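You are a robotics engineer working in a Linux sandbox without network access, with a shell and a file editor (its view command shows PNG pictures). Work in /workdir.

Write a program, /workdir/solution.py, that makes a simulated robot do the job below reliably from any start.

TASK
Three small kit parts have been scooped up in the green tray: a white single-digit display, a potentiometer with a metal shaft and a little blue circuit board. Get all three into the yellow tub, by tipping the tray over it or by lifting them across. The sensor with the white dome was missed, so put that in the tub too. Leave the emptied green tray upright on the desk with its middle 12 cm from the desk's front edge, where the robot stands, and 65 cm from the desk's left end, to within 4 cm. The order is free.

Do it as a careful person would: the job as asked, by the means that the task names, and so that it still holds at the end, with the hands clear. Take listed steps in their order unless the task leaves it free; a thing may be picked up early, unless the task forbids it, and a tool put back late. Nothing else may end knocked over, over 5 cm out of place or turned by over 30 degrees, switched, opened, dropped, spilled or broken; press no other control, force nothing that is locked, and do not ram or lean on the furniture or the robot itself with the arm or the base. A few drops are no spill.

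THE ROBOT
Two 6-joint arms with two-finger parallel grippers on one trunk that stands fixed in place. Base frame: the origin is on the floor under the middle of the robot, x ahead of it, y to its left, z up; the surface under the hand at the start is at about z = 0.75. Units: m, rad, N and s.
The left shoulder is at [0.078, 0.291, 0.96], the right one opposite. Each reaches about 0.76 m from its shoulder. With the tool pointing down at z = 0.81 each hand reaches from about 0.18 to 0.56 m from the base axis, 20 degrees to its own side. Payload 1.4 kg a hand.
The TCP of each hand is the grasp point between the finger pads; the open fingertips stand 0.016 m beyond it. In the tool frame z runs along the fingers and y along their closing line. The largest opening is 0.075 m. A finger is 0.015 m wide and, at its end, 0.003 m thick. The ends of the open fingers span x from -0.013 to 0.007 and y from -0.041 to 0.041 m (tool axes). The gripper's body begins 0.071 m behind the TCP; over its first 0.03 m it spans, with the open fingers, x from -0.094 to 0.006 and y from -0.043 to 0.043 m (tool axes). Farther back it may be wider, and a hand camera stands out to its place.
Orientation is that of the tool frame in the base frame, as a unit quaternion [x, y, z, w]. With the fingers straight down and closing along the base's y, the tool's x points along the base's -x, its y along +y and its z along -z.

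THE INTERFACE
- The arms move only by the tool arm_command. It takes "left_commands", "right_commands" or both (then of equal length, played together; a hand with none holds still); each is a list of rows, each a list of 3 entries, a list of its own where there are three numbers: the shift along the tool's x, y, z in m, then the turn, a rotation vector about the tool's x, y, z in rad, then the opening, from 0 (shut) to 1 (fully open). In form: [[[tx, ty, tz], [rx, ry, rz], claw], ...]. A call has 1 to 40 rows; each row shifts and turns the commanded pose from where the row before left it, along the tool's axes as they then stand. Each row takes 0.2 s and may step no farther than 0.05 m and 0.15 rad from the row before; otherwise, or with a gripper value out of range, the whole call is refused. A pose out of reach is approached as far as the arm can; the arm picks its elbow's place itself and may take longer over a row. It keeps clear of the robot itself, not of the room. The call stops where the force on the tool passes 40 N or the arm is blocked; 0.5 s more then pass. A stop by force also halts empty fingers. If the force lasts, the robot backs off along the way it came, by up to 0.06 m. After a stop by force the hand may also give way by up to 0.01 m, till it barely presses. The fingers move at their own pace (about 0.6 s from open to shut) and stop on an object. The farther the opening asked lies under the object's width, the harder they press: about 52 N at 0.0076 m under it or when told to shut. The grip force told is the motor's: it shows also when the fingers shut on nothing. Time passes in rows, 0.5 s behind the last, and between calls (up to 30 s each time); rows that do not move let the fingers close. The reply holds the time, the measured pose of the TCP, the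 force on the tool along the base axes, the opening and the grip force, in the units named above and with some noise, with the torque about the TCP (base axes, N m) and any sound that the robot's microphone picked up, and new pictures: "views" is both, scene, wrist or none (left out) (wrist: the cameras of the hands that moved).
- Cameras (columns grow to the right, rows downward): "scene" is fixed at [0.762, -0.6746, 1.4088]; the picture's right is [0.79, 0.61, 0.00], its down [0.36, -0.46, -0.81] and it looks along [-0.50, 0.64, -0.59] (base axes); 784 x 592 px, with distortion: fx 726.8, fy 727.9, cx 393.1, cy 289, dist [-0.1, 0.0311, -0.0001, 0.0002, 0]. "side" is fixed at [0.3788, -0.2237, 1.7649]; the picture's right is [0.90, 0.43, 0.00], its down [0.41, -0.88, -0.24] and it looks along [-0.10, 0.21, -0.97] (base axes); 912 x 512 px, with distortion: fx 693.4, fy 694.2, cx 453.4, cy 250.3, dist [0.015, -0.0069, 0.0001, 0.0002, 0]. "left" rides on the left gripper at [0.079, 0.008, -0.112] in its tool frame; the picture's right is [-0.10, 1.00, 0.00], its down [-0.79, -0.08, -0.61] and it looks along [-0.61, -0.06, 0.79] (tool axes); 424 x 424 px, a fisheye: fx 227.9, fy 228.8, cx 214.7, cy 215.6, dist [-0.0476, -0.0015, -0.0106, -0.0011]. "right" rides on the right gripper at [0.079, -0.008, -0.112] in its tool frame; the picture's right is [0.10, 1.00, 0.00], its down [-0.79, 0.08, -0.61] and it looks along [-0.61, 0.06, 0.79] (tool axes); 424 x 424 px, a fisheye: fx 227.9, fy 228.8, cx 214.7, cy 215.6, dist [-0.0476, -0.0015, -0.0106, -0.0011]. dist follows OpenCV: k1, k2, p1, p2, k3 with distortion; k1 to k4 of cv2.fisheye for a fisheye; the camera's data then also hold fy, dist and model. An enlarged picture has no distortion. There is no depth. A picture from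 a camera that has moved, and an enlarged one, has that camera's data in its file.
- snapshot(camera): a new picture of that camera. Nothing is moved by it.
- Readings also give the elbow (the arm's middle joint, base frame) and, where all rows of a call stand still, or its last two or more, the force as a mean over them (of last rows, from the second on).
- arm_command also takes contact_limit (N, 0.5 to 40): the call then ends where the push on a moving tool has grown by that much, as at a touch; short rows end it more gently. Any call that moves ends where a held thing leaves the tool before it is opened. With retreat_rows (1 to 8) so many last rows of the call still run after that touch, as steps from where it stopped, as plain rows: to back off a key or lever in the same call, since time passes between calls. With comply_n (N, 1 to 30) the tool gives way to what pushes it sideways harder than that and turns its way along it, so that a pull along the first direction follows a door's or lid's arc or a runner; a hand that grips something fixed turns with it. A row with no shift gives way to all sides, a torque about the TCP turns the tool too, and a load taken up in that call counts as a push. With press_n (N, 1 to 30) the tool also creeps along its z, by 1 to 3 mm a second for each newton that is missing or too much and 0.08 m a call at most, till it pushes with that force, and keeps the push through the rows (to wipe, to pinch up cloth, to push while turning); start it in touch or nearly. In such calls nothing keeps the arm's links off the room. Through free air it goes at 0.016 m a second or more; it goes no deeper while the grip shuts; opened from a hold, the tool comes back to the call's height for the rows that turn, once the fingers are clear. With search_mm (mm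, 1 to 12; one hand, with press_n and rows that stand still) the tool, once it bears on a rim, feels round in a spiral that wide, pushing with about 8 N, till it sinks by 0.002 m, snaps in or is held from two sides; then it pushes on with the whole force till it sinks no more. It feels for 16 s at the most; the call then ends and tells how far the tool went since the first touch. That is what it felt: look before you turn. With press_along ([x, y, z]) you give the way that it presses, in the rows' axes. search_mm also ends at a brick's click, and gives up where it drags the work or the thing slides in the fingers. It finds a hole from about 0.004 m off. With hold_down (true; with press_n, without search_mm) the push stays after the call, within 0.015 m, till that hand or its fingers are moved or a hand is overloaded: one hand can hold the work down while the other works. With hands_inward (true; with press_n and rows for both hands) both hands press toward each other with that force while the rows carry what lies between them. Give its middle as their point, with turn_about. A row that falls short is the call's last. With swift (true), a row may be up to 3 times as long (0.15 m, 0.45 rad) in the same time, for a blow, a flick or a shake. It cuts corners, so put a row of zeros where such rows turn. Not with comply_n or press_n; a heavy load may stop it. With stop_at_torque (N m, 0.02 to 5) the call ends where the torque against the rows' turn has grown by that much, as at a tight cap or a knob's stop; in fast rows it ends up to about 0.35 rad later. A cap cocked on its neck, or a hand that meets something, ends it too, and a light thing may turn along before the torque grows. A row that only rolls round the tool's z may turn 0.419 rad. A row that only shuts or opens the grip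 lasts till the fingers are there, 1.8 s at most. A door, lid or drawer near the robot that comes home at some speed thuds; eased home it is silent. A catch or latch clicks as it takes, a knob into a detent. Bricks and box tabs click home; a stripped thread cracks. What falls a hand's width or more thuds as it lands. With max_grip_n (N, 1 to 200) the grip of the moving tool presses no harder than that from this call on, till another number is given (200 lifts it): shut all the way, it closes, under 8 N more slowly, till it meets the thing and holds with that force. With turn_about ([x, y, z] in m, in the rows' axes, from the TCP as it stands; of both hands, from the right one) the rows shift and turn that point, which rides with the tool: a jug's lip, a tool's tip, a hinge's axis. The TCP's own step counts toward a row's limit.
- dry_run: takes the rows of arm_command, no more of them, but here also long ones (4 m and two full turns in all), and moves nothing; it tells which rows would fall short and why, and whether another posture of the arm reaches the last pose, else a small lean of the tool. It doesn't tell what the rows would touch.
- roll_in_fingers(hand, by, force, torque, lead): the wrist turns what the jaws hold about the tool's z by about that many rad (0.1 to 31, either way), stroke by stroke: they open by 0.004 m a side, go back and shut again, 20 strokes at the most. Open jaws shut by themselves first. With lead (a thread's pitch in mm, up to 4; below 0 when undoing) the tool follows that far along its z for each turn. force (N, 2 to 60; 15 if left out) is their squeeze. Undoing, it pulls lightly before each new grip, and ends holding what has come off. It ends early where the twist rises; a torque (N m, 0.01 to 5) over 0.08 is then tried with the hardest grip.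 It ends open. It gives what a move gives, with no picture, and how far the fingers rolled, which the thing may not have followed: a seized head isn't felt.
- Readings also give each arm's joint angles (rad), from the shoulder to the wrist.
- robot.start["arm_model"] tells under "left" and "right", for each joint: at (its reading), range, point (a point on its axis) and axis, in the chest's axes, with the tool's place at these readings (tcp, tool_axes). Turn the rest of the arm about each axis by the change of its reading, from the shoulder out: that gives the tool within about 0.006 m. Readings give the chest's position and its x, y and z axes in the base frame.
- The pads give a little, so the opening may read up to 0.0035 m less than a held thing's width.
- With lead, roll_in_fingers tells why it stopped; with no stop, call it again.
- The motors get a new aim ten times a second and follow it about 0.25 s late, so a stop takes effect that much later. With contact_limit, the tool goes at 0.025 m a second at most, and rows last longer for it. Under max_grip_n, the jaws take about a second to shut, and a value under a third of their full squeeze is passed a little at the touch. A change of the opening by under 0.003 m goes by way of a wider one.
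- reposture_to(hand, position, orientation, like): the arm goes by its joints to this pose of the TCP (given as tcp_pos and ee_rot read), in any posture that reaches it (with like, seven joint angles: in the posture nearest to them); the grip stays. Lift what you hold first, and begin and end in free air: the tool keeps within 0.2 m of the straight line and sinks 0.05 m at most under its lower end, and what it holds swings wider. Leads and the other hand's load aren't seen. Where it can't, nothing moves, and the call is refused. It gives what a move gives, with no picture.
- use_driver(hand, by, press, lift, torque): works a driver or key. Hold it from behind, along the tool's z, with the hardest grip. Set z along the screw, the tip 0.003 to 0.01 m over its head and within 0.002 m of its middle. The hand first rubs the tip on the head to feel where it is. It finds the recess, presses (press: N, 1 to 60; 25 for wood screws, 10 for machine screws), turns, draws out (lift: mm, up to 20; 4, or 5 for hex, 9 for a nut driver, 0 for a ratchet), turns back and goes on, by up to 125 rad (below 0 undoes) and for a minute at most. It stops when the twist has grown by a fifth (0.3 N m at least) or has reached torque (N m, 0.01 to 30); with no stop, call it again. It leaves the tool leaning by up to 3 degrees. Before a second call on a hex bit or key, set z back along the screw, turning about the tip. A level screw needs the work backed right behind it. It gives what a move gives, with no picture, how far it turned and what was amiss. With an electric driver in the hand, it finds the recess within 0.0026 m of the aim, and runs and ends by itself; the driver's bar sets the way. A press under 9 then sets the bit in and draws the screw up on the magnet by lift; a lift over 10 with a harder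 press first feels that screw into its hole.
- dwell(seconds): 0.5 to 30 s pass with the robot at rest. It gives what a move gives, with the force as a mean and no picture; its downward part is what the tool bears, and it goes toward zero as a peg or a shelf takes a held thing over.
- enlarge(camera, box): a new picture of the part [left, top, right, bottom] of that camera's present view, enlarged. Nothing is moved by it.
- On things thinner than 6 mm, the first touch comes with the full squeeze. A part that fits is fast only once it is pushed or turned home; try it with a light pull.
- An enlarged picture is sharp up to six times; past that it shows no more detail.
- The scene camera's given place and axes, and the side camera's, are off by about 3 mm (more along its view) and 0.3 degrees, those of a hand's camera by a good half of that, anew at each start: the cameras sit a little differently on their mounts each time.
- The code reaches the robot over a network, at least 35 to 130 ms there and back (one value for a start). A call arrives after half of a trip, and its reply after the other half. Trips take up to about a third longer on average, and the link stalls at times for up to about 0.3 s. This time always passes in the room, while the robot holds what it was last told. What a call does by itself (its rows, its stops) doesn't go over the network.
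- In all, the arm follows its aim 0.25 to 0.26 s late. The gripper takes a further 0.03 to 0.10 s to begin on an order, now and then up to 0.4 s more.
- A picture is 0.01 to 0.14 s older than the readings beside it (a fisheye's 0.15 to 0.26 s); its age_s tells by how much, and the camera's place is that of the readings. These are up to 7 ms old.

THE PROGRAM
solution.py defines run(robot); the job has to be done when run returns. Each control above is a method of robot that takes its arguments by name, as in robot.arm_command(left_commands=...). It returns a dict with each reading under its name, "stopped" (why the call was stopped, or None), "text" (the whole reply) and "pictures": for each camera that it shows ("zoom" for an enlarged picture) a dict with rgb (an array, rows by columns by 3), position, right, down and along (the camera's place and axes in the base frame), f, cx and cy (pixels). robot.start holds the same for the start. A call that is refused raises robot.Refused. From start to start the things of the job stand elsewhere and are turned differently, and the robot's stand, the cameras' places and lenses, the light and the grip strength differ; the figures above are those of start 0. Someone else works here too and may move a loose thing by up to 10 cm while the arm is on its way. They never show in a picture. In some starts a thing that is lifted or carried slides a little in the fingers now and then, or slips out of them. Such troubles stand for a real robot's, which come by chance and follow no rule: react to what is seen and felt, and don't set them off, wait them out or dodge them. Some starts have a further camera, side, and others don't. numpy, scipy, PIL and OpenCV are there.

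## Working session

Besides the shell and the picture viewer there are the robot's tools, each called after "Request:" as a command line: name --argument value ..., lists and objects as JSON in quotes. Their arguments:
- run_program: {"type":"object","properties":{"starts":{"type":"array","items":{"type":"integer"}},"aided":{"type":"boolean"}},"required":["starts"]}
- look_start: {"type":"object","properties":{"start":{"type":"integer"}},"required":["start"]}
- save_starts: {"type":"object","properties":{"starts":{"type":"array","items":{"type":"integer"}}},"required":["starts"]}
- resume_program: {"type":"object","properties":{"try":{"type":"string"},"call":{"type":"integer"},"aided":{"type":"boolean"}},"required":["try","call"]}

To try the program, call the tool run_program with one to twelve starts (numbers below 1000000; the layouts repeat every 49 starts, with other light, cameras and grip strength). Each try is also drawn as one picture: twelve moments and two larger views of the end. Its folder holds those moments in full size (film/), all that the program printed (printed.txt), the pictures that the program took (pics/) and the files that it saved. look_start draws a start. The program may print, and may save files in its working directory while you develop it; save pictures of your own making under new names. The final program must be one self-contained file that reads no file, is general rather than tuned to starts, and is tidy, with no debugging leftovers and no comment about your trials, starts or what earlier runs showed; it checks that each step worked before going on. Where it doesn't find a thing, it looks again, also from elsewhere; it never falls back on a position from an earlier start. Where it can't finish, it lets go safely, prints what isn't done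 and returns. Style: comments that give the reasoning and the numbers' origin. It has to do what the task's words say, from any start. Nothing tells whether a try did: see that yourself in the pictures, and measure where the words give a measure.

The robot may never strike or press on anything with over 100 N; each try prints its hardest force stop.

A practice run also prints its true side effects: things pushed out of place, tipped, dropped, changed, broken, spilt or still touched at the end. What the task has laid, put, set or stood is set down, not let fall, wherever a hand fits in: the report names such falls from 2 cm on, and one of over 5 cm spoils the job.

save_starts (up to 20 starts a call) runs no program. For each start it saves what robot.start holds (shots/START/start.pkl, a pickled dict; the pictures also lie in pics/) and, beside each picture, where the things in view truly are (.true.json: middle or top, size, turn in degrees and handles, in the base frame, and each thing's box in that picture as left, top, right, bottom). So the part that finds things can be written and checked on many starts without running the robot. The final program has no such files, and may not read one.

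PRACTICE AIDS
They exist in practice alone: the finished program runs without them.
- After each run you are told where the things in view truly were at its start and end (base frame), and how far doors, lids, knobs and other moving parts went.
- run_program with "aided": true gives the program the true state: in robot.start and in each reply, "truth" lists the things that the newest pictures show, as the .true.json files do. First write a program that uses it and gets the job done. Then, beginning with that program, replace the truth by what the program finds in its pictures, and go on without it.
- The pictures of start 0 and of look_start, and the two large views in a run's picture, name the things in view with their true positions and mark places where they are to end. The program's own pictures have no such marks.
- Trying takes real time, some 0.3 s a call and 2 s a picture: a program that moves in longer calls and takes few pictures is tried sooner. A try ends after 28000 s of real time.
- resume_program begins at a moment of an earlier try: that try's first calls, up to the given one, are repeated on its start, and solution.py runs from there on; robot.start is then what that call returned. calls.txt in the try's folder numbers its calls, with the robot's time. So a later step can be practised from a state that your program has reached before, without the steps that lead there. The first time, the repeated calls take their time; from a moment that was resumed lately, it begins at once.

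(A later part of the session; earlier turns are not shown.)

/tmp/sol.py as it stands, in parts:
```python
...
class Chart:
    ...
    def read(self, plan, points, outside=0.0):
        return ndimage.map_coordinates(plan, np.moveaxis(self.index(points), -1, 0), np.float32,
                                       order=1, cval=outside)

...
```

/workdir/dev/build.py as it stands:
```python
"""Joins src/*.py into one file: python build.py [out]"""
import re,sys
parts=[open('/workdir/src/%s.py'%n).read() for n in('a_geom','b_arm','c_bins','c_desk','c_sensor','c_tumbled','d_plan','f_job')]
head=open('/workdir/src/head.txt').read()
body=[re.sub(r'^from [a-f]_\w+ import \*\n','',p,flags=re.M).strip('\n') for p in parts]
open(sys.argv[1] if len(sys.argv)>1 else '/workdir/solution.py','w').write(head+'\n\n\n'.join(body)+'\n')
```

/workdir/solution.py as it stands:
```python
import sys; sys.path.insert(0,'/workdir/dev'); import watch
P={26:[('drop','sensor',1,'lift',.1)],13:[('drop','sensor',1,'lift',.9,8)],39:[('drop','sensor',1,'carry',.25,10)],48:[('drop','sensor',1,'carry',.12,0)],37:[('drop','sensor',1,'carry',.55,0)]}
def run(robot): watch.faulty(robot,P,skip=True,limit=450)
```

```bash
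cd /workdir; cat src/c_tumbled.py
```

```text
from c_sensor import *


# ---------------------------------------------------------------- the sensor after a fall

def sensor_skin():
    """Points 1 mm apart on the sensor's surface, in its own axes, and their pieces: 1 is the
    green board, 2 the plinth, 3 the dome, 4 the orange trimmers, 5 the black feet and chip,
    and 6 the board's rim and the pins, which have no colour to rely on."""
    steps = np.arange(-0.0165, 0.017, 0.001)
    points = np.stack(grid(steps, steps, steps), -1)
    x, y, z = points.T

    def block(middle, *half):
        return box_distance(points - middle, np.array(half)) < 0

    board = block([0, 0, -0.001], *Sensor.BOARD, 0.001)
    rim = board & (box_distance(points[:, :2], np.array(Sensor.BOARD)) > -0.001)
    plinth = block(Sensor.PLINTH_TOP / 2 * UP, Sensor.PLINTH, Sensor.PLINTH, Sensor.PLINTH_TOP / 2)
    dome = (z > 0) & (np.linalg.norm(points - Sensor.DOME_MIDDLE * UP, axis=1) < Sensor.DOME - 0.0003)
    feet = (np.hypot(abs(x) - Sensor.STANCE[0], abs(y) - Sensor.STANCE[1]) < Sensor.FOOT) & (-Sensor.FEET < z) & (z < 0)
    trimmers, chip = block([-0.011, 0, -0.005], 0.002, 0.006, 0.003), block([0.001, 0, -0.003], 0.002, 0.005, 0.001)
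    pins = block([0.01, 0, -0.006], 0.001, 0.003, 0.004)
    pieces = np.select([rim | pins, board, plinth, dome, trimmers, feet | chip], [6, 1, 2, 3, 4, 5])
    solid = (pieces > 0).reshape(3 * [len(steps)])
    skin = (solid & ~ndimage.binary_erosion(solid, np.ones((3, 3, 3)))).ravel()
    return points[skin], pieces[skin]


def grain(image, blur, least):
    """The direction of edges as cosine and sine of twice their angle, so that it does not
    matter which side is darker. Slopes under `least` a pixel fade out."""
    across, down = (ndimage.gaussian_filter(np.float32(image), blur, order, truncate=2.5, axes=(-2, -1))
                    for order in ((0, 1), (1, 0)))
    size = across ** 2 + down ** 2 + least ** 2
    return [(across ** 2 - down ** 2) / size, 2 * across * down / size]


class Clues:
    """What an enlarged picture says for and against the sensor near a place, in any attitude.
    The sensor is drawn in small cells, and each cell's colour and edge is weighed."""

    CELL, HALF = 0.0014, 16
    SKIN, PIECES = sensor_skin()

    def __init__(self, view, near):
        self.view, self.distance = view, np.linalg.norm(near - view.position)
        sight = unit(near - view.position)
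        self.axes = view.axes @ rot(np.cross(view.axes[2], sight)).T
        steps = self.CELL * np.arange(-self.HALF, self.HALF + 1)
        self.cells = np.stack(grid(steps, steps), -1) @ self.axes[[1, 0]]
        colours, cell = view.colours, self.CELL * view.focal[0] / self.distance

        def ramp(image, low, high):
            return np.clip((image - low) / (high - low), 0, 1)

        green = ramp(-colours.red, 0.15, 0.4) * (colours.light > 5)
        orange = ramp(colours.red, 0.4, 0.55) * ramp(-colours.blue, 0.25, 0.45) * (colours.light > 16)
        # Turned away from the lamps, the dome is a dim grey with the tint of what is near.
        white = (ramp(-abs(colours.red), -0.25, -0.17) * ramp(-abs(colours.blue + 0.09), -0.35, -0.2)
                 * ramp(colours.light, 22, 42))
        black = ramp(-colours.light, -45, -25) * (1 - green) * (1 - orange)
        layers = []
        # About so much of each piece shows in its colour. The weight is the logarithm of how
        # much likelier that is than in the 6 cm round about, so a grey bag counts for nothing.
        for shown, share in ((green, 0.7), (white, 0.8), (orange, 0.6), (black, 0.45)):
            usual = np.clip(ndimage.uniform_filter(shown, int(0.06 / self.CELL * cell)), 0.04, share)
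            layers.append(shown * np.log(share / usual) + (1 - shown) * np.log((1 - share) / (1 - usual)))
        # In deep shade the board is black, so there a lack of green says nothing.
        layers[0] = np.maximum(layers[0], layers[0] * ramp(colours.light, 10, 45))
        layers += [3 * layer for layer in grain(colours.shade, 0.55 * cell, 0.08 / cell)]
        self.layers = [ndimage.gaussian_filter(layer * (1 - view.hand), 0.3 * cell) for layer in layers]

    def around(self, middles):
        """The weights of the cells round each of these places."""
        pixels = np.float32(self.view.project(middles[:, None] + self.cells))
        return np.hstack([cv2.remap(layer, pixels, None, cv2.INTER_LINEAR) for layer in self.layers])

    def drawn(self, turns):
        """The sensor in each of these attitudes, in the same layers as the weights."""
        points, side = self.SKIN @ np.swapaxes(self.axes @ turns, 1, 2), 2 * self.HALF + 1
        cells = np.rint(points[..., :2] / (1 + points[..., 2:] / self.distance) / self.CELL).astype(int) + self.HALF
        # Depth and piece go into one number, so that the least in a cell is the nearest point.
        images = np.full((len(turns), side, side), 8000)
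        np.minimum.at(images, (np.arange(len(turns))[:, None], *np.clip(cells, 0, side - 1).T[::-1].swapaxes(1, 2)),
                      8 * np.int64(500 + 1e4 * points[..., 2]) + self.PIECES)
        images %= 8
        layers = [images == 1, (images == 2) | (images == 3), images == 4, images == 5]
        # Pieces that meet get different shades, so that there is an edge between them.
        layers += grain(np.array([0, 1, 2, 3.2, 2, -1, 1])[images], 0.7, 0.3)
        return np.stack(layers, 1, dtype=np.float32).reshape(len(turns), -1)

    def table(self, turns, middles):
        """How well each attitude fits at each place. Places that show within 2 mm of each
        other are worked out once."""
        pixels = self.view.project(middles) * self.distance / self.view.focal[0]
        _, some, same = np.unique(np.rint(pixels / 0.002), True, True, axis=0)
        weights = self.around(middles[some]).T
        return np.vstack([self.drawn(batch) @ weights for batch in np.array_split(turns, 10)])[:, same]


class Tumbled:
    """The sensor in any attitude; the fingers are to reach as far past it as when it stands."""

    PLAY = Sensor.PLAY

    def __init__(self, middle, axes, likeness):
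        self.middle, self.core, self.axes, self.likeness = middle, middle, axes, likeness
        self.floor = max(middle[2] - Sensor.FEET, DESK)
        self.cloud = middle + Clues.SKIN[::7] @ axes.T

    def fitted(self, clues, reach):
        """The pose near this one that suits some pictures best. It shifts only across their
        lines of sight, so a single picture leaves its distance alone."""
        def score(rows):
            turns = rot(rows[:, :3]) @ self.axes
            return np.mean([dot(one.drawn(turns), one.around(self.middle + rows[:, 3:])) for one in clues], 0)

        spread = block_diag(0.08 * np.eye(3), reach * np.vstack([one.axes[:2] for one in clues]))
        row, likeness = climb(score, np.zeros(6), spread, 6, 150)
        return Tumbled(self.middle + row[3:], rot(row[:3]) @ self.axes, likeness)


def find_tumbled(clues, near, radius):
    """The sensor within `radius` of a place. The search begins with 3000 attitudes, which
    lie some 10 degrees apart, and with heights up to the tops of the packs."""
    turns, steps = Rotation.random(3000, 0).as_matrix(), np.arange(-radius, radius, 0.002)
    middles = np.stack(grid(near[0] + steps, near[1] + steps, DESK + np.arange(0.011, 0.034, 0.003)), -1)

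    def aloft(lowest):
        # Most likely it rests on the desk: chance fits, which float anywhere, lose by this.
        return 2000 * np.maximum(abs(lowest - DESK - 0.001) - 0.003, 0)

    scores = sum(one.table(turns, middles) for one in clues) / len(clues)
    scores -= aloft(np.float32(middles[:, 2]) + np.float32(turns[:, 2] @ Clues.SKIN.T).min(1, keepdims=True))
    fits = [Tumbled(middles[scores[turn].argmax()], turns[turn], 0).fitted(clues, 0.002)
            for turn in np.argsort(-scores.max(1))[:8]]
    return max(fits, key=lambda fit: fit.likeness - aloft(fit.cloud[:, 2].min()))
```

```bash
cd /workdir; python dev/build.py; python -c "import ast;ast.parse(open('solution.py').read())"; python -c "import solution; print('ok')"; wc solution.py; awk 'length>120{print FILENAME": "FNR": "length}' solution.py; cat src/head.txt; cat src/f_job.py | sed -n 1,360p
```

```text
ok
  2398  15109 122962 solution.py
"""Move the kit parts and the motion sensor into the yellow tub, and set the green tray in
its place on the desk.

The tray is carried to its place first, by one wall, and the parts are then lifted across one
at a time. Everything is found in pictures: roughly from the fixed cameras, then closely
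from the hand that is to take it. Since the arms' readings are some degrees off, each close
look at a thing of known shape also corrects a model of that arm's error. Every step ends
with a check; after a trouble the hands are cleared, the desk is looked over again and the
first step that is still needed is tried anew. Units are m, rad and N, in the base frame.
"""

from d_plan import *


# ---------------------------------------------------------------- knowing the room

# Where a search starts if nothing speaks for another place.
AHEAD = np.array([0.3, 0.0, DESK])


class Bench:
    """The two arms, and what their pictures and the fixed cameras have shown."""

    def __init__(self, robot):
        self.robot = robot
        self.arms = [Arm(robot, 'left'), Arm(robot, 'right')]
        pictures = robot.start['pictures']
        # The camera that looks down most steeply comes first.
        self.cameras = sorted(set(pictures) - {'left', 'right'}, key=lambda name: pictures[name]['along'][2])
        self.fixed, self.bins, self.surveyed, self.ground = {}, {}, {}, Ground()
        self.unseen = False

    def clutter(self, around=None):
        cells = WORKSPACE.at(DESK)
        free = np.zeros(cells.shape[:2], bool)
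        for known in self.bins.values():
            free |= known.outside(cells) < 0.008
        return self.ground.heaps(free, around)

    def obstacles(self, around=None):
        return [*self.clutter(around), *self.bins.values()]

    def park(self, arm):
        """Beside its own shoulder a hand is clear of the other arm and of the cameras."""
        bearing = arm.outward * np.radians(50)
        place = arm.chain.base * [1, 1, 0] + 0.25 * heading(bearing) + 0.96 * UP
        at, axes = arm.pose
        if arm.span(at) < 0.22 and at[2] > 0.85:
            # Folded so tightly, the hand would sweep its camera through the shoulder.
            arm.glide(at + 0.08 * heading(arm.bearing(at)) + 0.04 * UP, axes, speed=0.12)
        if np.linalg.norm(at - place) > 0.03:
            travel(arm, self.obstacles(), place, tool_axes(bearing, np.radians(20)))

    def use(self, arm):
        """Give one arm the room, and learn its errors if they are not known yet."""
        for other in self.arms:
            if other is not arm:
                self.park(other)
        if arm.sightings:
            return arm
        self.survey()
        arm.fingers(arm.FULL_OPENING)
        arm.check_eye()
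        views = []
        # A far bin, seen at a slant, could mislead; but the tray's larger rim tells more.
        awkward = {kind: plan_look(arm, self.obstacles(), known.middle, 0.09).cost + 3 * (kind is TUB)
                   for kind, known in self.bins.items()}
        for kind in sorted((TRAY, TUB), key=lambda kind: awkward.get(kind, np.inf)):
            # Either bin will do, should the other be too far from this arm.
            with suppress(Trouble):
                self.inspect(arm, kind)
                views.append(arm.look())
        # A bin that was moved a little meanwhile would have been put down to the arm's error.
        if not (self.survey() and arm.sightings):
            arm.error, arm.sightings = np.zeros(9), []
            raise Trouble(f'the {arm.side} hand could not take its bearings from tray and tub')
        for view in views:
            self.ground.add(view)
        return arm

    def look_from_above(self, arm, point, distance=0.09, unlike=()):
        plan = plan_look(arm, self.obstacles(), point, distance, unlike)
        if plan.place is None:
            raise Trouble(f'the {arm.side} hand cannot get over what it is to look at')
        if arm.opening:
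            arm.opening = plan.opening
        travel(arm, self.obstacles(), plan.place, plan.axes)

    def enlarge(self, name, point, radius):
        return take_picture(self.robot, name, self.fixed[name].box_around(point, radius))

    def sweep(self, arm, near):
        """Whole pictures from a hand, over those six places within its reach that are
        nearest to a point. Each picture shows 0.2 m round its place, so they overlap."""
        x, y, z = grid([0.28, 0.44, 0.6], [-0.12, 0.06, 0.25, 0.45], [DESK])
        places = np.c_[x, arm.outward * y, z]
        for place in places[np.argsort(np.linalg.norm(places - near, axis=1))[:6]]:
            self.look_from_above(arm, place, 0.2)
            yield arm.look()

    def vantages(self, near):
        """Whole pictures from ever more places, each with its camera's name and the means
        to enlarge it."""
        self.survey()
        for name, view in self.fixed.items():
            yield name, view, partial(self.enlarge, name)
        for arm in sorted(self.arms, key=lambda arm: arm.span(near)):
            for view in self.sweep(self.use(arm), near):
                yield arm.side, view, arm.look

    def survey(self):
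        """With the arms out of the way, find tray and tub from the fixed cameras. Tells
        whether they stand as they did the last time."""
        for arm in self.arms:
            self.park(arm)
        self.fixed = {name: take_picture(self.robot, name) for name in self.cameras}
        last, self.surveyed = self.surveyed, {}
        for kind in (TRAY, TUB):
            best = 0.3
            for name, view in self.fixed.items():
                guess = find_bin(view, kind)
                if guess:
                    zoom = self.enlarge(name, guess.middle, kind.length / 2 + 0.04)
                    turn, shift, share = fit_rim(zoom, guess, level=True)
                    if share > best:
                        best, self.surveyed[kind] = share, Bin(kind, guess.middle + shift, guess.yaw + turn[2])
                if best > 0.7:
                    break
        self.bins.update(self.surveyed)
        return all(np.linalg.norm(found.middle - last.get(kind, found).middle) < 0.008
                   for kind, found in self.surveyed.items())

    def search(self, arm, kind):
        """Find a bin that is not where it was, or that the fixed cameras did not show."""
        def views():
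            yield arm.look()
            yield from (take_picture(self.robot, name) for name in self.cameras)
            yield from self.sweep(arm, self.bins[kind].middle if kind in self.bins else AHEAD)

        found = next(filter(None, (find_bin(view, kind) for view in views())), None)
        if not found:
            raise Trouble(f'the {kind.name} is out of sight')
        self.bins[kind] = found

    def inspect(self, arm, kind):
        """Look closely at a bin. Gives the picture, in which the bin shows at its known place."""
        for attempt in range(4):
            if attempt or kind not in self.bins:
                self.search(arm, kind)
            self.look_from_above(arm, self.bins[kind].middle)
            view = arm.look(self.bins[kind].middle, kind.length / 2 + 0.04)
            guess = find_bin(view, kind)
            if not guess:
                continue
            turned, shift, share = fit_rim(view, guess, level=False)
            # It takes most of the rim to tell a tilt of the hand from a shift of the bin.
            if share > (0.7 if arm.sightings else 0.5):
                self.calibrate(arm, view, kind, guess.middle + shift, rot(turned) @ guess.axes)
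                return view
            if arm.sightings and (found := refined(view, guess, 0.3)):
                self.bins[kind] = found
                return view
        raise Trouble(f'the {kind.name} was not seen from close by')

    def calibrate(self, arm, view, kind, middle, axes):
        """Learn both the arm's error and a bin's place from how its rim seems to lie."""
        known, yaw = self.bins[kind], np.arctan2(axes[1, 0], axes[0, 0])
        twist = wrap(known.yaw - yaw, kind.period)
        # A difference within the arm's likely error is put down to the arm, a larger one
        # to the bin having been moved. Its height and its level rim hold either way.
        slack = 1.0 if arm.sightings else 3.0
        unmoved = (not known.rough and np.linalg.norm(middle - known.middle) < 0.014 * slack
                   and abs(twist) < np.radians(4) * slack)
        true = Bin(kind, known.middle, yaw + twist) if unmoved else Bin(kind, middle, yaw)
        place, tool = arm.pose
        righting = true.axes @ axes.T
        doubt = np.array([0.008, 0.008, 0.02, 0.004, 0.004, 0.001])
        if not unmoved:
            doubt[2:5] = 1.0
        arm.learn(righting, true.middle + righting @ (place - middle) - place, doubt)
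        change = arm.pose[1] @ tool.T
        long_side = change @ axes[:, 0]
        found = Bin(kind, arm.pose[0] + change @ (middle - place), np.arctan2(long_side[1], long_side[0]))
        view.move(found.axes @ axes.T, found.middle - middle, middle)
        self.bins[kind] = found

    def glance(self, arm, kind):
        """A bin as it shows from where the hand is, or None."""
        known = self.bins[kind]
        view = arm.look(known.middle, kind.length / 2 + 0.04)
        # Fingers and beam hide much of the rim, so a fifth has to do at the known place.
        return refined(view, known, 0.2) or refined(view, find_bin(view, kind), 0.4)

    def confirm(self, arm, kind, plan):
        """Check that a bin has not been moved while the hand came. Gives the plan, moved
        along by what small difference there is, or None if the bin needs a new look."""
        known, found = self.bins[kind], self.glance(arm, kind)
        # If that new look has just been had, the rim cannot be seen from here at all.
        hidden, self.unseen = self.unseen, not found
        if not found:
            return plan if hidden else None
        self.bins[kind] = found
        twist = wrap(found.yaw - known.yaw, kind.period)
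        if np.linalg.norm(found.middle - known.middle) + kind.length / 2 * abs(twist) > 0.012:
            return None
        turn = rot(twist * UP)
        return plan._replace(place=found.middle + turn @ (plan.place - known.middle), axes=turn @ plan.axes)

    def lookout(self, arm, front, expected):
        """Go between the tray and where the desk's end is expected. Gives the means to take
        pictures there, or None. Their camera is turned until the tray shows in its known
        place, so the hand's own tilt drops out."""
        tray = self.bins[TRAY]
        plan = plan_lookout(arm, front, np.array([tray.middle, front.at(0.08, expected)]))
        arm.opening = plan.opening
        travel(arm, self.obstacles(), plan.place, plan.axes)
        eye = arm.look()
        seen = find_bin(eye, TRAY)
        if not seen:
            return None
        turn = np.cross(*unit(np.array([seen.middle, tray.middle]) - eye.position))

        def look(*around):
            view = arm.look(*around)
            view.move(rot(turn), np.zeros(3), view.position)
            return view

        return look if np.linalg.norm(turn) < np.radians(3) else None


# ---------------------------------------------------------------- the job

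FROM_FRONT, FROM_LEFT, PARTS = 0.12, 0.65, 3
# Seen at a slant from the hand, the desk's end shows about this much nearer than it is.
HIDDEN_END = 0.010
# Shut jaws that read less than this hold none of the small things.
EMPTY = 0.003
# What a hand has taken, 'part' or 'sensor', its points in tool axes and the grasp that took it.
Load = namedtuple('Load', 'arm points grasp what')


def apart(places, others):
    return [place for place in places if all(np.linalg.norm(place - other) > 0.02 for other in others)]


class Job(Bench):
    def __init__(self, robot):
        super().__init__(robot)
        self.goal = self.sensor = self.parts = self.carrier = None
        self.load = self.let_go = None
        # By 'part' and 'sensor': how many are in the tub, and where one may have gone astray.
        self.done, self.lost_at = Counter(), {}
        self.filled, self.spots, self.shun = 0.0, [], []
        self.not_sensor, self.not_stray = [], []
        self.before = {}
        self.shaken, self.checked, self.tries = False, False, Counter()

    def begin(self):
        self.survey()
        for view in self.fixed.values():
            self.ground.add(view)
            self.ground.add_box(view)
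        self.before = {name: Ground.lay_out(view, self.bins.values()) for name, view in self.fixed.items()}

    # The tray

    def find_goal(self):
        """Measure the tray's goal from the desk's edges; two pictures must agree on the end."""
        arm = self.use(self.arms[0])

        def front_in(views):
            # Chance lines, such as the side of a thing on the desk, are under 0.25 m long.
            edges = [find_front(view, self.bins[TRAY]) for view in views]
            return max((edge for edge in edges if edge.length > 0.3),
                       key=lambda edge: edge.length, default=None)

        front, goals = front_in(self.fixed.values()), []
        for expected in FROM_LEFT + np.array([0.05, -0.1, 0.2, -0.25, 0.0]):
            square_on = Edge(0.0, np.r_[self.bins[TRAY].middle[:2] - [0.2, 0], DESK], 0.0)
            look = self.lookout(arm, front or square_on, expected)
            view = look and look()
            front = front or (view and front_in([view]))
            end = view and front and find_end(view, front, 0.15, 1.2, 0.018)
            if not end:
                self.inspect(arm, TRAY)
                continue
            # Only an enlarged picture tells the end from the skirting, 2 cm beyond it in the view.
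            end = find_end(look(front.at(0.1, end), 0.13), front, end - 0.06, end + 0.06, 0.009) or end
            goal = front.at(FROM_FRONT, end + HIDDEN_END - FROM_LEFT)
            for other in goals:
                if np.linalg.norm(goal - other) < 0.025:
                    if not self.survey():
                        raise Trouble('a bin was moved while the desk was measured from it')
                    self.goal = (goal + other) / 2
                    return
            goals.append(goal)
        raise Trouble("the desk's edges were not seen")

    def tray_off(self):
        return np.linalg.norm((self.bins[TRAY].middle - self.goal)[:2])

    def hover(self, arm, plan, obstacles):
        """Wait over the start of the run-in. From there on shoulder and elbow each keep
        turning one way, which makes their friction foreseeable."""
        arm.opening = plan.opening
        travel(arm, obstacles, plan.place - RUN_IN * plan.axes[:, 2] + HOVER * UP, plan.axes)

    def approach(self, arm, plan, start=None):
        """Come in two stages, so that the hand is in line before it is among things; unless
        told otherwise it runs in along its fingers. Tells how far short it stayed."""
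        start = plan.place - RUN_IN * plan.axes[:, 2] if start is None else start
        for _ in range(3):
            arm.glide(start, plan.axes)
            arm.anchor()
            off = arm.settle(start, plan.axes)
            arm.anchor()
            if off < 0.005:
                break
            arm.rise(start[2] + HOVER)
        else:
            raise Trouble(f'the {arm.side} hand did not come into line')
        arm.glide(plan.place, plan.axes, speed=0.03)
        # More than friction explains, and it has met something: then it must not push on.
        short = np.linalg.norm(arm.pose[0] - plan.place)
        if short > 0.003 + 0.014 * arm.span(plan.place):
            return short
        return arm.settle(plan.place, plan.axes)

    def shift_tray(self):
        """Pinch a wall and carry the tray to its goal, just clear of the desk."""
        def plans(arm):
            return plan_shift(arm, [*self.clutter(), self.bins[TUB]], self.parts or [],
                              self.bins[TRAY], self.goal)

        arm = self.use(min(self.arms, key=lambda arm: plans(arm)[0].cost + 8 * arm.span(self.goal)))
        self.parts = parts_in_tray(self.inspect(arm, TRAY), self.bins[TRAY])
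        pinch, end = plans(arm)
        if pinch.place is None:
            raise Trouble('the tray is out of reach')
        self.hover(arm, pinch, self.obstacles())
        pinch, tray = self.confirm(arm, TRAY, pinch), self.bins[TRAY]
        if not pinch:
            return
        if self.approach(arm, pinch) > 0.007:
            raise Trouble("the fingers did not get over the tray's wall")
        if not 0.0004 < arm.fingers(0.0, max_grip_n=35) < 0.005:
            raise Trouble("the fingers do not hold the tray's wall")
        self.ground.bare |= tray.outside(WORKSPACE.at(DESK)) < 0
        rim = tray.rim()[0][::3]
        load = (np.vstack([rim, rim - 0.016 * UP]) - pinch.place) @ pinch.axes
        arm.glide(pinch.place + 0.008 * UP, pinch.axes, speed=0.03)
        travel(arm, [self.clutter()[1], self.bins[TUB]], end.place + 0.008 * UP, end.axes, load, speed=0.07)
        arm.glide(end.place, end.axes, speed=0.03)
        arm.settle(end.place, end.axes, within=0.003, tries=2)
        turn = end.axes @ pinch.axes.T
        self.bins[TRAY] = Bin(TRAY, end.place + turn @ (tray.middle - pinch.place),
                              tray.yaw + rotvec(turn)[2], rough=True)
        arm.fingers(pinch.opening)
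        arm.rise(end.place[2] + RUN_IN + HOVER)
        self.parts = parts_in_tray(self.inspect(arm, TRAY), self.bins[TRAY])

    # Taking the small things

    def best_arm(self, thing):
        """The arm that can both take a thing there and set it down in the tub."""
        load = PAD + 0.012 * np.vstack([np.eye(3), -np.eye(3)])

        def cost(arm):
            return (plan_grasp(arm, self.obstacles(thing), thing).cost
                    + plan_release(arm, self.obstacles(), self.bins[TUB], load, 0.034).cost
                    + 8 * arm.span(thing.middle))
```

```bash
cd /workdir; cat src/f_job.py | sed -n 360,700p
```

```text
                    + 8 * arm.span(thing.middle))

        return min(self.arms, key=cost)

    def arm_for(self, place):
        """The best arm for a small thing whose shape is not known yet."""
        chart = Chart(place, 0.02, 0.002)
        disc = np.linalg.norm(chart.xy - place[:2], axis=-1) < 0.012
        return self.best_arm(Part(chart, disc, DESK + WALL, np.float32(disc)))

    def take_from_tray(self, what='part'):
        self.carrier = self.carrier or self.arm_for(self.bins[TRAY].middle)
        arm = self.use(self.carrier)
        self.parts = parts_in_tray(self.inspect(arm, TRAY), self.bins[TRAY])
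        if not self.parts:
            return
        obstacles = self.obstacles()
        options = []
        for part in self.parts:
            around = [Hollow(self.bins[TRAY]), *(other for other in self.parts if other is not part)]
            options.append((plan_grasp(arm, obstacles + around, part, self.shun), part))
        plan, part = min(options, key=lambda option: option[0].cost)
        if plan.place is None:
            self.carrier = None
            raise Trouble('the parts are out of reach')
        self.hover(arm, plan, obstacles)
        if checked := self.confirm(arm, TRAY, plan):
            self.pick(arm, checked, (part.cloud - plan.place) @ plan.axes, what)

    def locate_sensor(self):
        """Enlarge the likeliest places of each whole picture until one is the sensor. In
        full view it scores 0.6 to 0.85; other things score up to 0.5."""
        # What the fixed cameras miss is most likely hidden by the box.
        near = self.ground.behind_box(self.fixed[self.cameras[0]].position)
        for _, view, enlarge in self.vantages(AHEAD if near is None else near):
            for place in apart(sensor_candidates(view, 5), self.not_sensor):
                zoom = enlarge(place, 0.04)
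                sensor = fit_sensor(zoom, place, 0.012)
                if sensor.likeness > 0.55:
                    sensor.middle = zoom.on_plane(zoom.project(sensor.middle), Sensor.STANDING)
                    return sensor
        self.not_sensor.clear()
        raise Trouble('the sensor was not found')

    def sight_sensor(self, arm):
        """Measure the sensor from the hand. Its height is known, which sets the arm's."""
        known = self.sensor
        view = arm.look(known.middle, 0.04)
        # From under 25 degrees above it, a free search would mistake its distance and turn.
        grazing = unit(view.position - known.middle)[2] < np.sin(np.radians(25))
        found = fit_sensor(view, known.middle, 0.022, known.yaw if grazing else None)
        sharp = found.likeness > (0.35 if grazing else 0.47) and found.sharpened(view)
        # Without sharp edges the distance is a guess, which holds only if nothing has moved.
        if not (sharp or found.likeness > 0.47 and np.linalg.norm(found.middle - known.middle) < 0.012):
            self.sensor = None
            self.not_sensor += [] if grazing else [known.middle]
            raise Trouble('the sensor is not where it seemed to be')
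        found = sharp or found
        found.orient(view, known.yaw)
        shift = np.r_[known.middle[:2], Sensor.STANDING] - found.middle
        slack = 0.004 if np.linalg.norm(shift) < 0.02 else 1.0
        place, axes = arm.pose
        arm.learn(np.eye(3), shift, np.array([1, 1, 1, slack, slack, 0.001]))
        turn = arm.pose[1] @ axes.T
        found.middle, found.yaw = arm.pose[0] + turn @ (found.middle - place), found.yaw + rotvec(turn)[2]
        self.sensor = found
        return found

    def take_in_sight(self, arm, sight, what):
        """Take a thing outside the tray. The arm's error changes with its posture, so
        `sight` measures the thing anew until the hand hovers where it is to grasp."""
        plan = NO_PLAN
        for _ in range(5):
            thing = sight()
            last, obstacles = plan, self.obstacles(thing)
            plan = plan_grasp(arm, obstacles, thing, self.shun, last.axes)
            if plan.place is None:
                raise Trouble('a thing lies out of reach')
            if (last.place is not None and np.linalg.norm(plan.place - last.place) < 0.012
                    and np.linalg.norm(plan.axes - last.axes) < 0.16):
                break
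            self.hover(arm, plan, obstacles)
        self.pick(arm, plan, (thing.cloud - plan.place) @ plan.axes, what, thing is self.sensor)

    def take_sensor(self):
        self.sensor = self.sensor or self.locate_sensor()
        arm = self.use(self.best_arm(self.sensor))
        self.look_from_above(arm, self.sensor.middle)
        self.take_in_sight(arm, partial(self.sight_sensor, arm), 'sensor')

    def centre_on_sensor(self, arm, plan):
        """A last look, with the sensor between the open fingers, takes out the millimetre or
        two by which the arm's error has changed on the way. A poor pinch would squeeze it away."""
        seen = self.sensor.tracked(arm.look(self.sensor.middle, 0.04))
        if seen:
            shift, twist = seen.middle - self.sensor.middle, wrap(seen.yaw - self.sensor.yaw, np.pi)
            if np.linalg.norm(shift) > 0.006 or abs(twist) > np.radians(8):
                raise Trouble('the sensor has been pushed')
            arm.settle(plan.place + shift, plan.axes, within=0.001)

    def sight_stray(self, arm, place):
        """The small thing that lies at a place, on the wood or on the mat."""
        view, chart = arm.look(place, 0.06), Chart(place, 0.05, 0.001)
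        region = np.linalg.norm(chart.xy - place[:2], axis=-1) < 0.05
        floor = DESK + 0.002 * (WORKSPACE.read(np.float32(self.ground.bare), place[None])[0] < 0.5)
        for known in self.bins.values():
            region &= known.silhouette(view, chart, floor + 0.006) == 0
        near = [part for part in find_parts(view, chart, floor, region)
                if 1.2e-4 < part.area < 12e-4 and np.linalg.norm(part.middle - place) < 0.025]
        if not near:
            self.not_stray.append(place)
            raise Trouble('what looked like a dropped thing is none')
        return min(near, key=lambda part: np.linalg.norm(part.middle - place))

    def find_stray(self, what):
        """Where a lost thing may lie, nearest first to where it was lost. None if it is in the tub."""
        lost_at = self.lost_at.get(what, self.bins[TRAY].middle)
        over_tub = self.bins[TUB].outside(lost_at) < 0.03
        # The sensor is known by its looks, so it can be sought where no change shows.
        below = [np.r_[lost_at[:2], Sensor.STANDING]] if what == 'sensor' and not over_tub else []
        for name, view, _ in islice(self.vantages(lost_at), len(self.cameras) + 3):
            places = self.ground.newcomers(view, self.bins.values(), self.before.get(name))
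            for place in apart(sorted(places, key=lambda place: np.linalg.norm(place - lost_at)) + below,
                               self.not_stray):
                # A thing tumbles a few centimetres, and a person may have moved it by ten.
                if np.linalg.norm((place - lost_at)[:2]) < 0.15:
                    return place
        self.lost_at.pop(what, None)
        if not over_tub:
            raise Trouble(f'the lost {what} is out of sight')
        # What slipped out over the tub and lies nowhere round it has fallen in.
        self.done[what] += 1
        return None

    def fetch_part(self):
        place = self.find_stray('part')
        if place is not None:
            arm = self.use(self.arm_for(place))
            self.look_from_above(arm, place)
            self.take_in_sight(arm, partial(self.sight_stray, arm, place), 'part')

    def fetch_sensor(self):
        self.take_from_tray('sensor')
        in_tray, self.parts = self.parts, []
        place = None if in_tray else self.find_stray('sensor')
        if place is not None:
            self.take_tumbled(self.use(self.arm_for(place)), place)

    def take_tumbled(self, arm, place):
        """A fallen sensor may lie in any way and on anything. Pictures from three sides tell how."""
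        clues = []
        for _ in range(3):
            self.look_from_above(arm, place, unlike=[one.axes[2] for one in clues])
            clues.append(Clues(arm.look(place, 0.06), place))
        found = find_tumbled(clues, place, 0.03)
        # The sensor scores over 170 even in shade and partly hidden, other things up to 120.
        if found.likeness < 145:
            self.not_stray.append(place)
            raise Trouble('what looked like the dropped sensor is something else')
        if found.axes[2, 2] > np.cos(np.radians(12)) and found.middle[2] < Sensor.STANDING + 0.006:
            self.sensor = Sensor(np.r_[found.middle[:2], Sensor.STANDING, rotvec(found.axes)[2]], found.likeness)
            return

        def sight():
            return found.fitted([Clues(arm.look(found.middle, 0.06), found.middle)], 0.002)

        self.take_in_sight(arm, sight, 'sensor')

    def pick(self, arm, plan, points, what, on_its_feet=False):
        """Pinch and lift a thing whose points are given in tool axes."""
        arm.opening = plan.opening
        self.shun.append(plan.axes[:, 1])
        if what == 'sensor':
            self.lost_at[what] = plan.place
        # Far out, the sensor can be reached only with a sloping closing line. That holds it by
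        # edges, from which it may slip, so it is not carried high and far like that.
        sloping = on_its_feet and abs(plan.axes[2, 1]) > np.sin(np.radians(10))
        nearer = plan_nearer(arm, self.obstacles(), plan, self.sensor.middle) if sloping else NO_PLAN
        # A poor pinch can push the sensor out of reach; in the tray it costs only a try.
        if self.approach(arm, plan) > (0.004 if on_its_feet else 0.007):
            raise Trouble('the fingers met something on their way in')
        if on_its_feet:
            self.centre_on_sensor(arm, plan)
        if sloping:
            # The pads get farthest past the dome if the lower tip stays on the mat while they
            # shut, which lifts it by 2 mm. The soft arm makes under 5 N of 3 mm.
            place, axes = arm.pose
            arm.nod(place[2] - tips_below(axes, plan.opening) - self.sensor.floor + 0.003)
        if arm.fingers(0.0, max_grip_n=20) < EMPTY:
            raise Trouble('the fingers caught nothing')
        self.load = Load(arm, points[::len(points) // 80 + 1], plan, what)
        self.tries[self.deliver] = 0
        # Drawing back a little first takes the thing out from under any rim beside it.
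        arm.glide(plan.place + 0.01 * (UP - plan.axes[:, 2]), plan.axes)
        if nearer.place is not None:
            self.stand_nearer(nearer)
        else:
            arm.rise(plan.place[2] + CARRY)
            self.hold_on()
        self.shun.clear()

    def stand_nearer(self, plan):
        """Keeping the sensor low and upright, stand it where it can be taken anew."""
        (arm, points, grasp, _), sensor = self.load, self.sensor
        arm.rise(grasp.place[2] + HOVER)
        travel(arm, self.obstacles(), plan.place + HOVER * UP, plan.axes, points, speed=0.12)
        arm.glide(plan.place, plan.axes, speed=0.03)
        self.hold_on()
        arm.fingers(plan.opening)
        self.load, turn = None, plan.axes @ grasp.axes.T
        sensor.middle = plan.place + turn @ (sensor.middle - grasp.place)
        sensor.yaw += rotvec(turn)[2]
        self.lost_at['sensor'] = sensor.middle
        arm.rise(plan.place[2] + CARRY)

    # Into the tub

    def hold_on(self):
        if self.load.arm.width < EMPTY:
            raise Trouble('the thing has slipped out')

    def deliver(self):
        """Set the load down on the tub's floor, or on what lies there."""
        arm, points = self.load.arm, self.load.points
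        for attempt in range(4):
            self.hold_on()
            if attempt:
                self.inspect(arm, TUB)
            plan = plan_release(arm, self.obstacles(), self.bins[TUB], points, arm.width + 0.009,
                                self.spots, self.shun)
            if plan.place is None:
                raise Trouble('the tub is out of reach')
            travel(arm, self.obstacles(), plan.place + CARRY * UP, plan.axes, points, speed=0.12)
            if plan := self.confirm(arm, TUB, plan):
                break
        else:
            raise Trouble('the tub does not stay in one place')
        self.hold_on()
        self.shun.append(plan.axes[:, 1])
        # Things in the tub are up to 25 mm high; what stops the load sooner is the rim.
        if self.approach(arm, plan, plan.place + TUB.height * UP) > 0.025:
            raise Trouble("the load met the tub's rim")
        self.hold_on()
        arm.fingers(plan.opening)
        self.spots.append(np.r_[(plan.place + plan.axes @ points.mean(0))[:2], self.bins[TUB].middle[2]])
        self.load, self.let_go = None, (self.load, arm.pose[0])
        self.shun.clear()
        arm.rise(plan.place[2] + CARRY)

    def count(self):
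        """A thing is in the tub if it left the fingers between its walls, or if it slipped out
        over it and more of the floor is covered now; a thing covers up to 7 cm^2."""
        (arm, _, _, what), place = self.let_go
        filled, tub = filling(self.inspect(self.use(arm), TUB), self.bins[TUB]), self.bins[TUB]
        if tub.outside(place) < -0.008 and (place[2] < tub.middle[2] + 0.005 or filled > self.filled + 3e-4):
            self.done[what] += 1
        else:
            self.lost_at[what], self.sensor = place, None
        self.filled, self.let_go = filled, None

    # Keeping order

    def recover(self):
        """After a trouble: keep what is still held, get the hands clear, and look afresh."""
        if self.load and self.load.arm.fingers(0.0) < EMPTY:
            self.load, self.let_go = None, (self.load, self.load.arm.pose[0])
        for arm in self.arms:
            if not (self.load and self.load.arm is arm):
                arm.opening = max(arm.opening, arm.width + 0.008, 0.02)
                if arm.pose[0][2] < DESK + CARRY:
                    arm.fingers(arm.opening)
            arm.rise(DESK + CARRY + 0.015)
        if not self.load:
            self.survey()
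        self.shaken = False

    def put_back(self):
        """A load that cannot be delivered is set down, if possible where it was taken."""
        arm, points, grasp, _ = self.load
        with suppress(Trouble):
            travel(arm, self.obstacles(), grasp.place + CARRY * UP, grasp.axes, points, speed=0.12)
        place, axes = arm.pose
        with suppress(Trouble):
            arm.glide(np.r_[place[:2], grasp.place[2] + 0.002], axes, speed=0.04)
        arm.fingers(arm.width + 0.009)
        self.load, self.shaken = None, True
        self.carrier = next(other for other in self.arms if other is not arm)

    def next_step(self):
        """The first step that is needed and has not used up its tries."""
        sensor_astray = not self.done['sensor'] and 'sensor' in self.lost_at and not self.sensor
        found_bins = len(self.bins) == 2
        steps = [(self.recover, self.shaken, 50),
                 (self.deliver, self.load, 3),
                 (self.put_back, self.load, 30),
                 (self.count, self.let_go, 16),
                 (self.begin, not self.before, 3),
                 (self.find_goal, self.goal is None, 5),
                 (self.shift_tray, found_bins and self.goal is not None and self.tray_off() > 0.02, 8),
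                 (self.take_from_tray, found_bins and self.parts != [], 14),
                 (self.fetch_part, self.parts == [] and self.done['part'] < PARTS, 4),
                 (self.fetch_sensor, sensor_astray, 6),
                 (self.take_sensor, found_bins and not self.done['sensor'], 6),
                 (self.survey, not self.checked, 4)]
        return next((step for step, needed, limit in steps if needed and self.tries[step] < limit), None)

    def work(self):
        while step := self.next_step():
            self.tries[step] += 1
            self.checked = step == self.survey
            try:
                step()
            except (Trouble, self.robot.Refused) as trouble:
                print(f'Trouble in {step.__name__}: {trouble}')
                self.shaken = True

    def undone(self):
        placed = self.goal is not None and self.tray_off() < 0.035
        return [text for text, done in (
            (f"only {self.done['part']} of {PARTS} parts were seen to reach the tub", self.done['part'] >= PARTS),
            ('the tray is not known to be empty', self.parts == []),
            ('the sensor was not seen to reach the tub', self.done['sensor']),
            ('the tray is not at its place', placed)) if not done]


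def run(robot):
    job = Job(robot)
    job.work()
    undone = job.undone()
    print('Not done: ' + '; '.join(undone) if undone else 'Done.')
```

```bash
cd /workdir; cat > /tmp/unused.py <<'E'
import ast,re,sys,builtins,collections
src=open('/workdir/solution.py').read()
t=ast.parse(src)
names=collections.Counter(re.findall(r'[A-Za-z_]\w*',src))
for n in ast.walk(t):
    if isinstance(n,(ast.FunctionDef,ast.ClassDef)) and names[n.name]<2: print('unused def',n.name)
    if isinstance(n,(ast.Import,ast.ImportFrom)):
        for a in n.names:
            k=a.asname or a.name
            if names[k]<2: print('unused import',k)
    if isinstance(n,ast.Assign):
        for tg in n.targets:
            for x in ast.walk(tg):
                if isinstance(x,ast.Name) and names[x.id]<2: print('unused var',x.id,x.lineno)
                if isinstance(x,ast.Attribute) and names[x.attr]<2: print('unused attr',x.attr,x.lineno)
import symtable
top=symtable.symtable(src,'s','exec')
g={s.get_name() for s in top.get_symbols() if s.is_assigned() or s.is_imported() or s.is_namespace()}
def walk(tb):
    for s in tb.get_symbols():
        if s.is_global() and s.is_referenced() and s.get_name() not in g and not hasattr(builtins,s.get_name()): print('undefined',s.get_name(),tb.get_name())
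    for c in tb.get_children(): walk(c)
walk(top)
d=collections.Counter(n.name for n in t.body if isinstance(n,(ast.FunctionDef,ast.ClassDef)))
print([k for k,v in d.items() if v>1])
E
python /tmp/unused.py; grep -n -i -E "truth|open\(|pickle|imwrite|start [0-9]|trial|earlier run|debug|print\(" solution.py; cp solution.py /tmp/final_062.py; rm -rf /tmp/src_062; cp -r src /tmp/src_062; sed -n 1,40p solution.py
```

```text
unused import cKDTree
[]
68:        trials = np.vstack([best[0], middle, random.multivariate_normal(middle, scatter, count)])
69:        values = score(trials)
70:        best = trials[np.argsort(-values)[:count // 10]]
2382:                print(f'Trouble in {step.__name__}: {trouble}')
2398:    print('Not done: ' + '; '.join(undone) if undone else 'Done.')
"""Move the kit parts and the motion sensor into the yellow tub, and set the green tray in
its place on the desk.

The tray is carried to its place first, by one wall, and the parts are then lifted across one
at a time. Everything is found in pictures: roughly from the fixed cameras, then closely
from the hand that is to take it. Since the arms' readings are some degrees off, each close
look at a thing of known shape also corrects a model of that arm's error. Every step ends
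with a check; after a trouble the hands are cleared, the desk is looked over again and the
first step that is still needed is tried anew. Units are m, rad and N, in the base frame.
"""

from collections import Counter, namedtuple
from contextlib import suppress
from copy import copy
from functools import cached_property, partial
from itertools import islice

import cv2
import numpy as np
from scipy import ndimage
from scipy.linalg import block_diag
from scipy.optimize import least_squares
from scipy.spatial import cKDTree
from scipy.spatial.transform import Rotation

DESK = 0.75
UP = np.array([0.0, 0.0, 1.0])


# ---------------------------------------------------------------- geometry

def rot(vector):
    """Rotation matrix (or a stack of them) from a rotation vector."""
    return Rotation.from_rotvec(vector).as_matrix()


def rotvec(matrix):
    return Rotation.from_matrix(matrix).as_rotvec()
```

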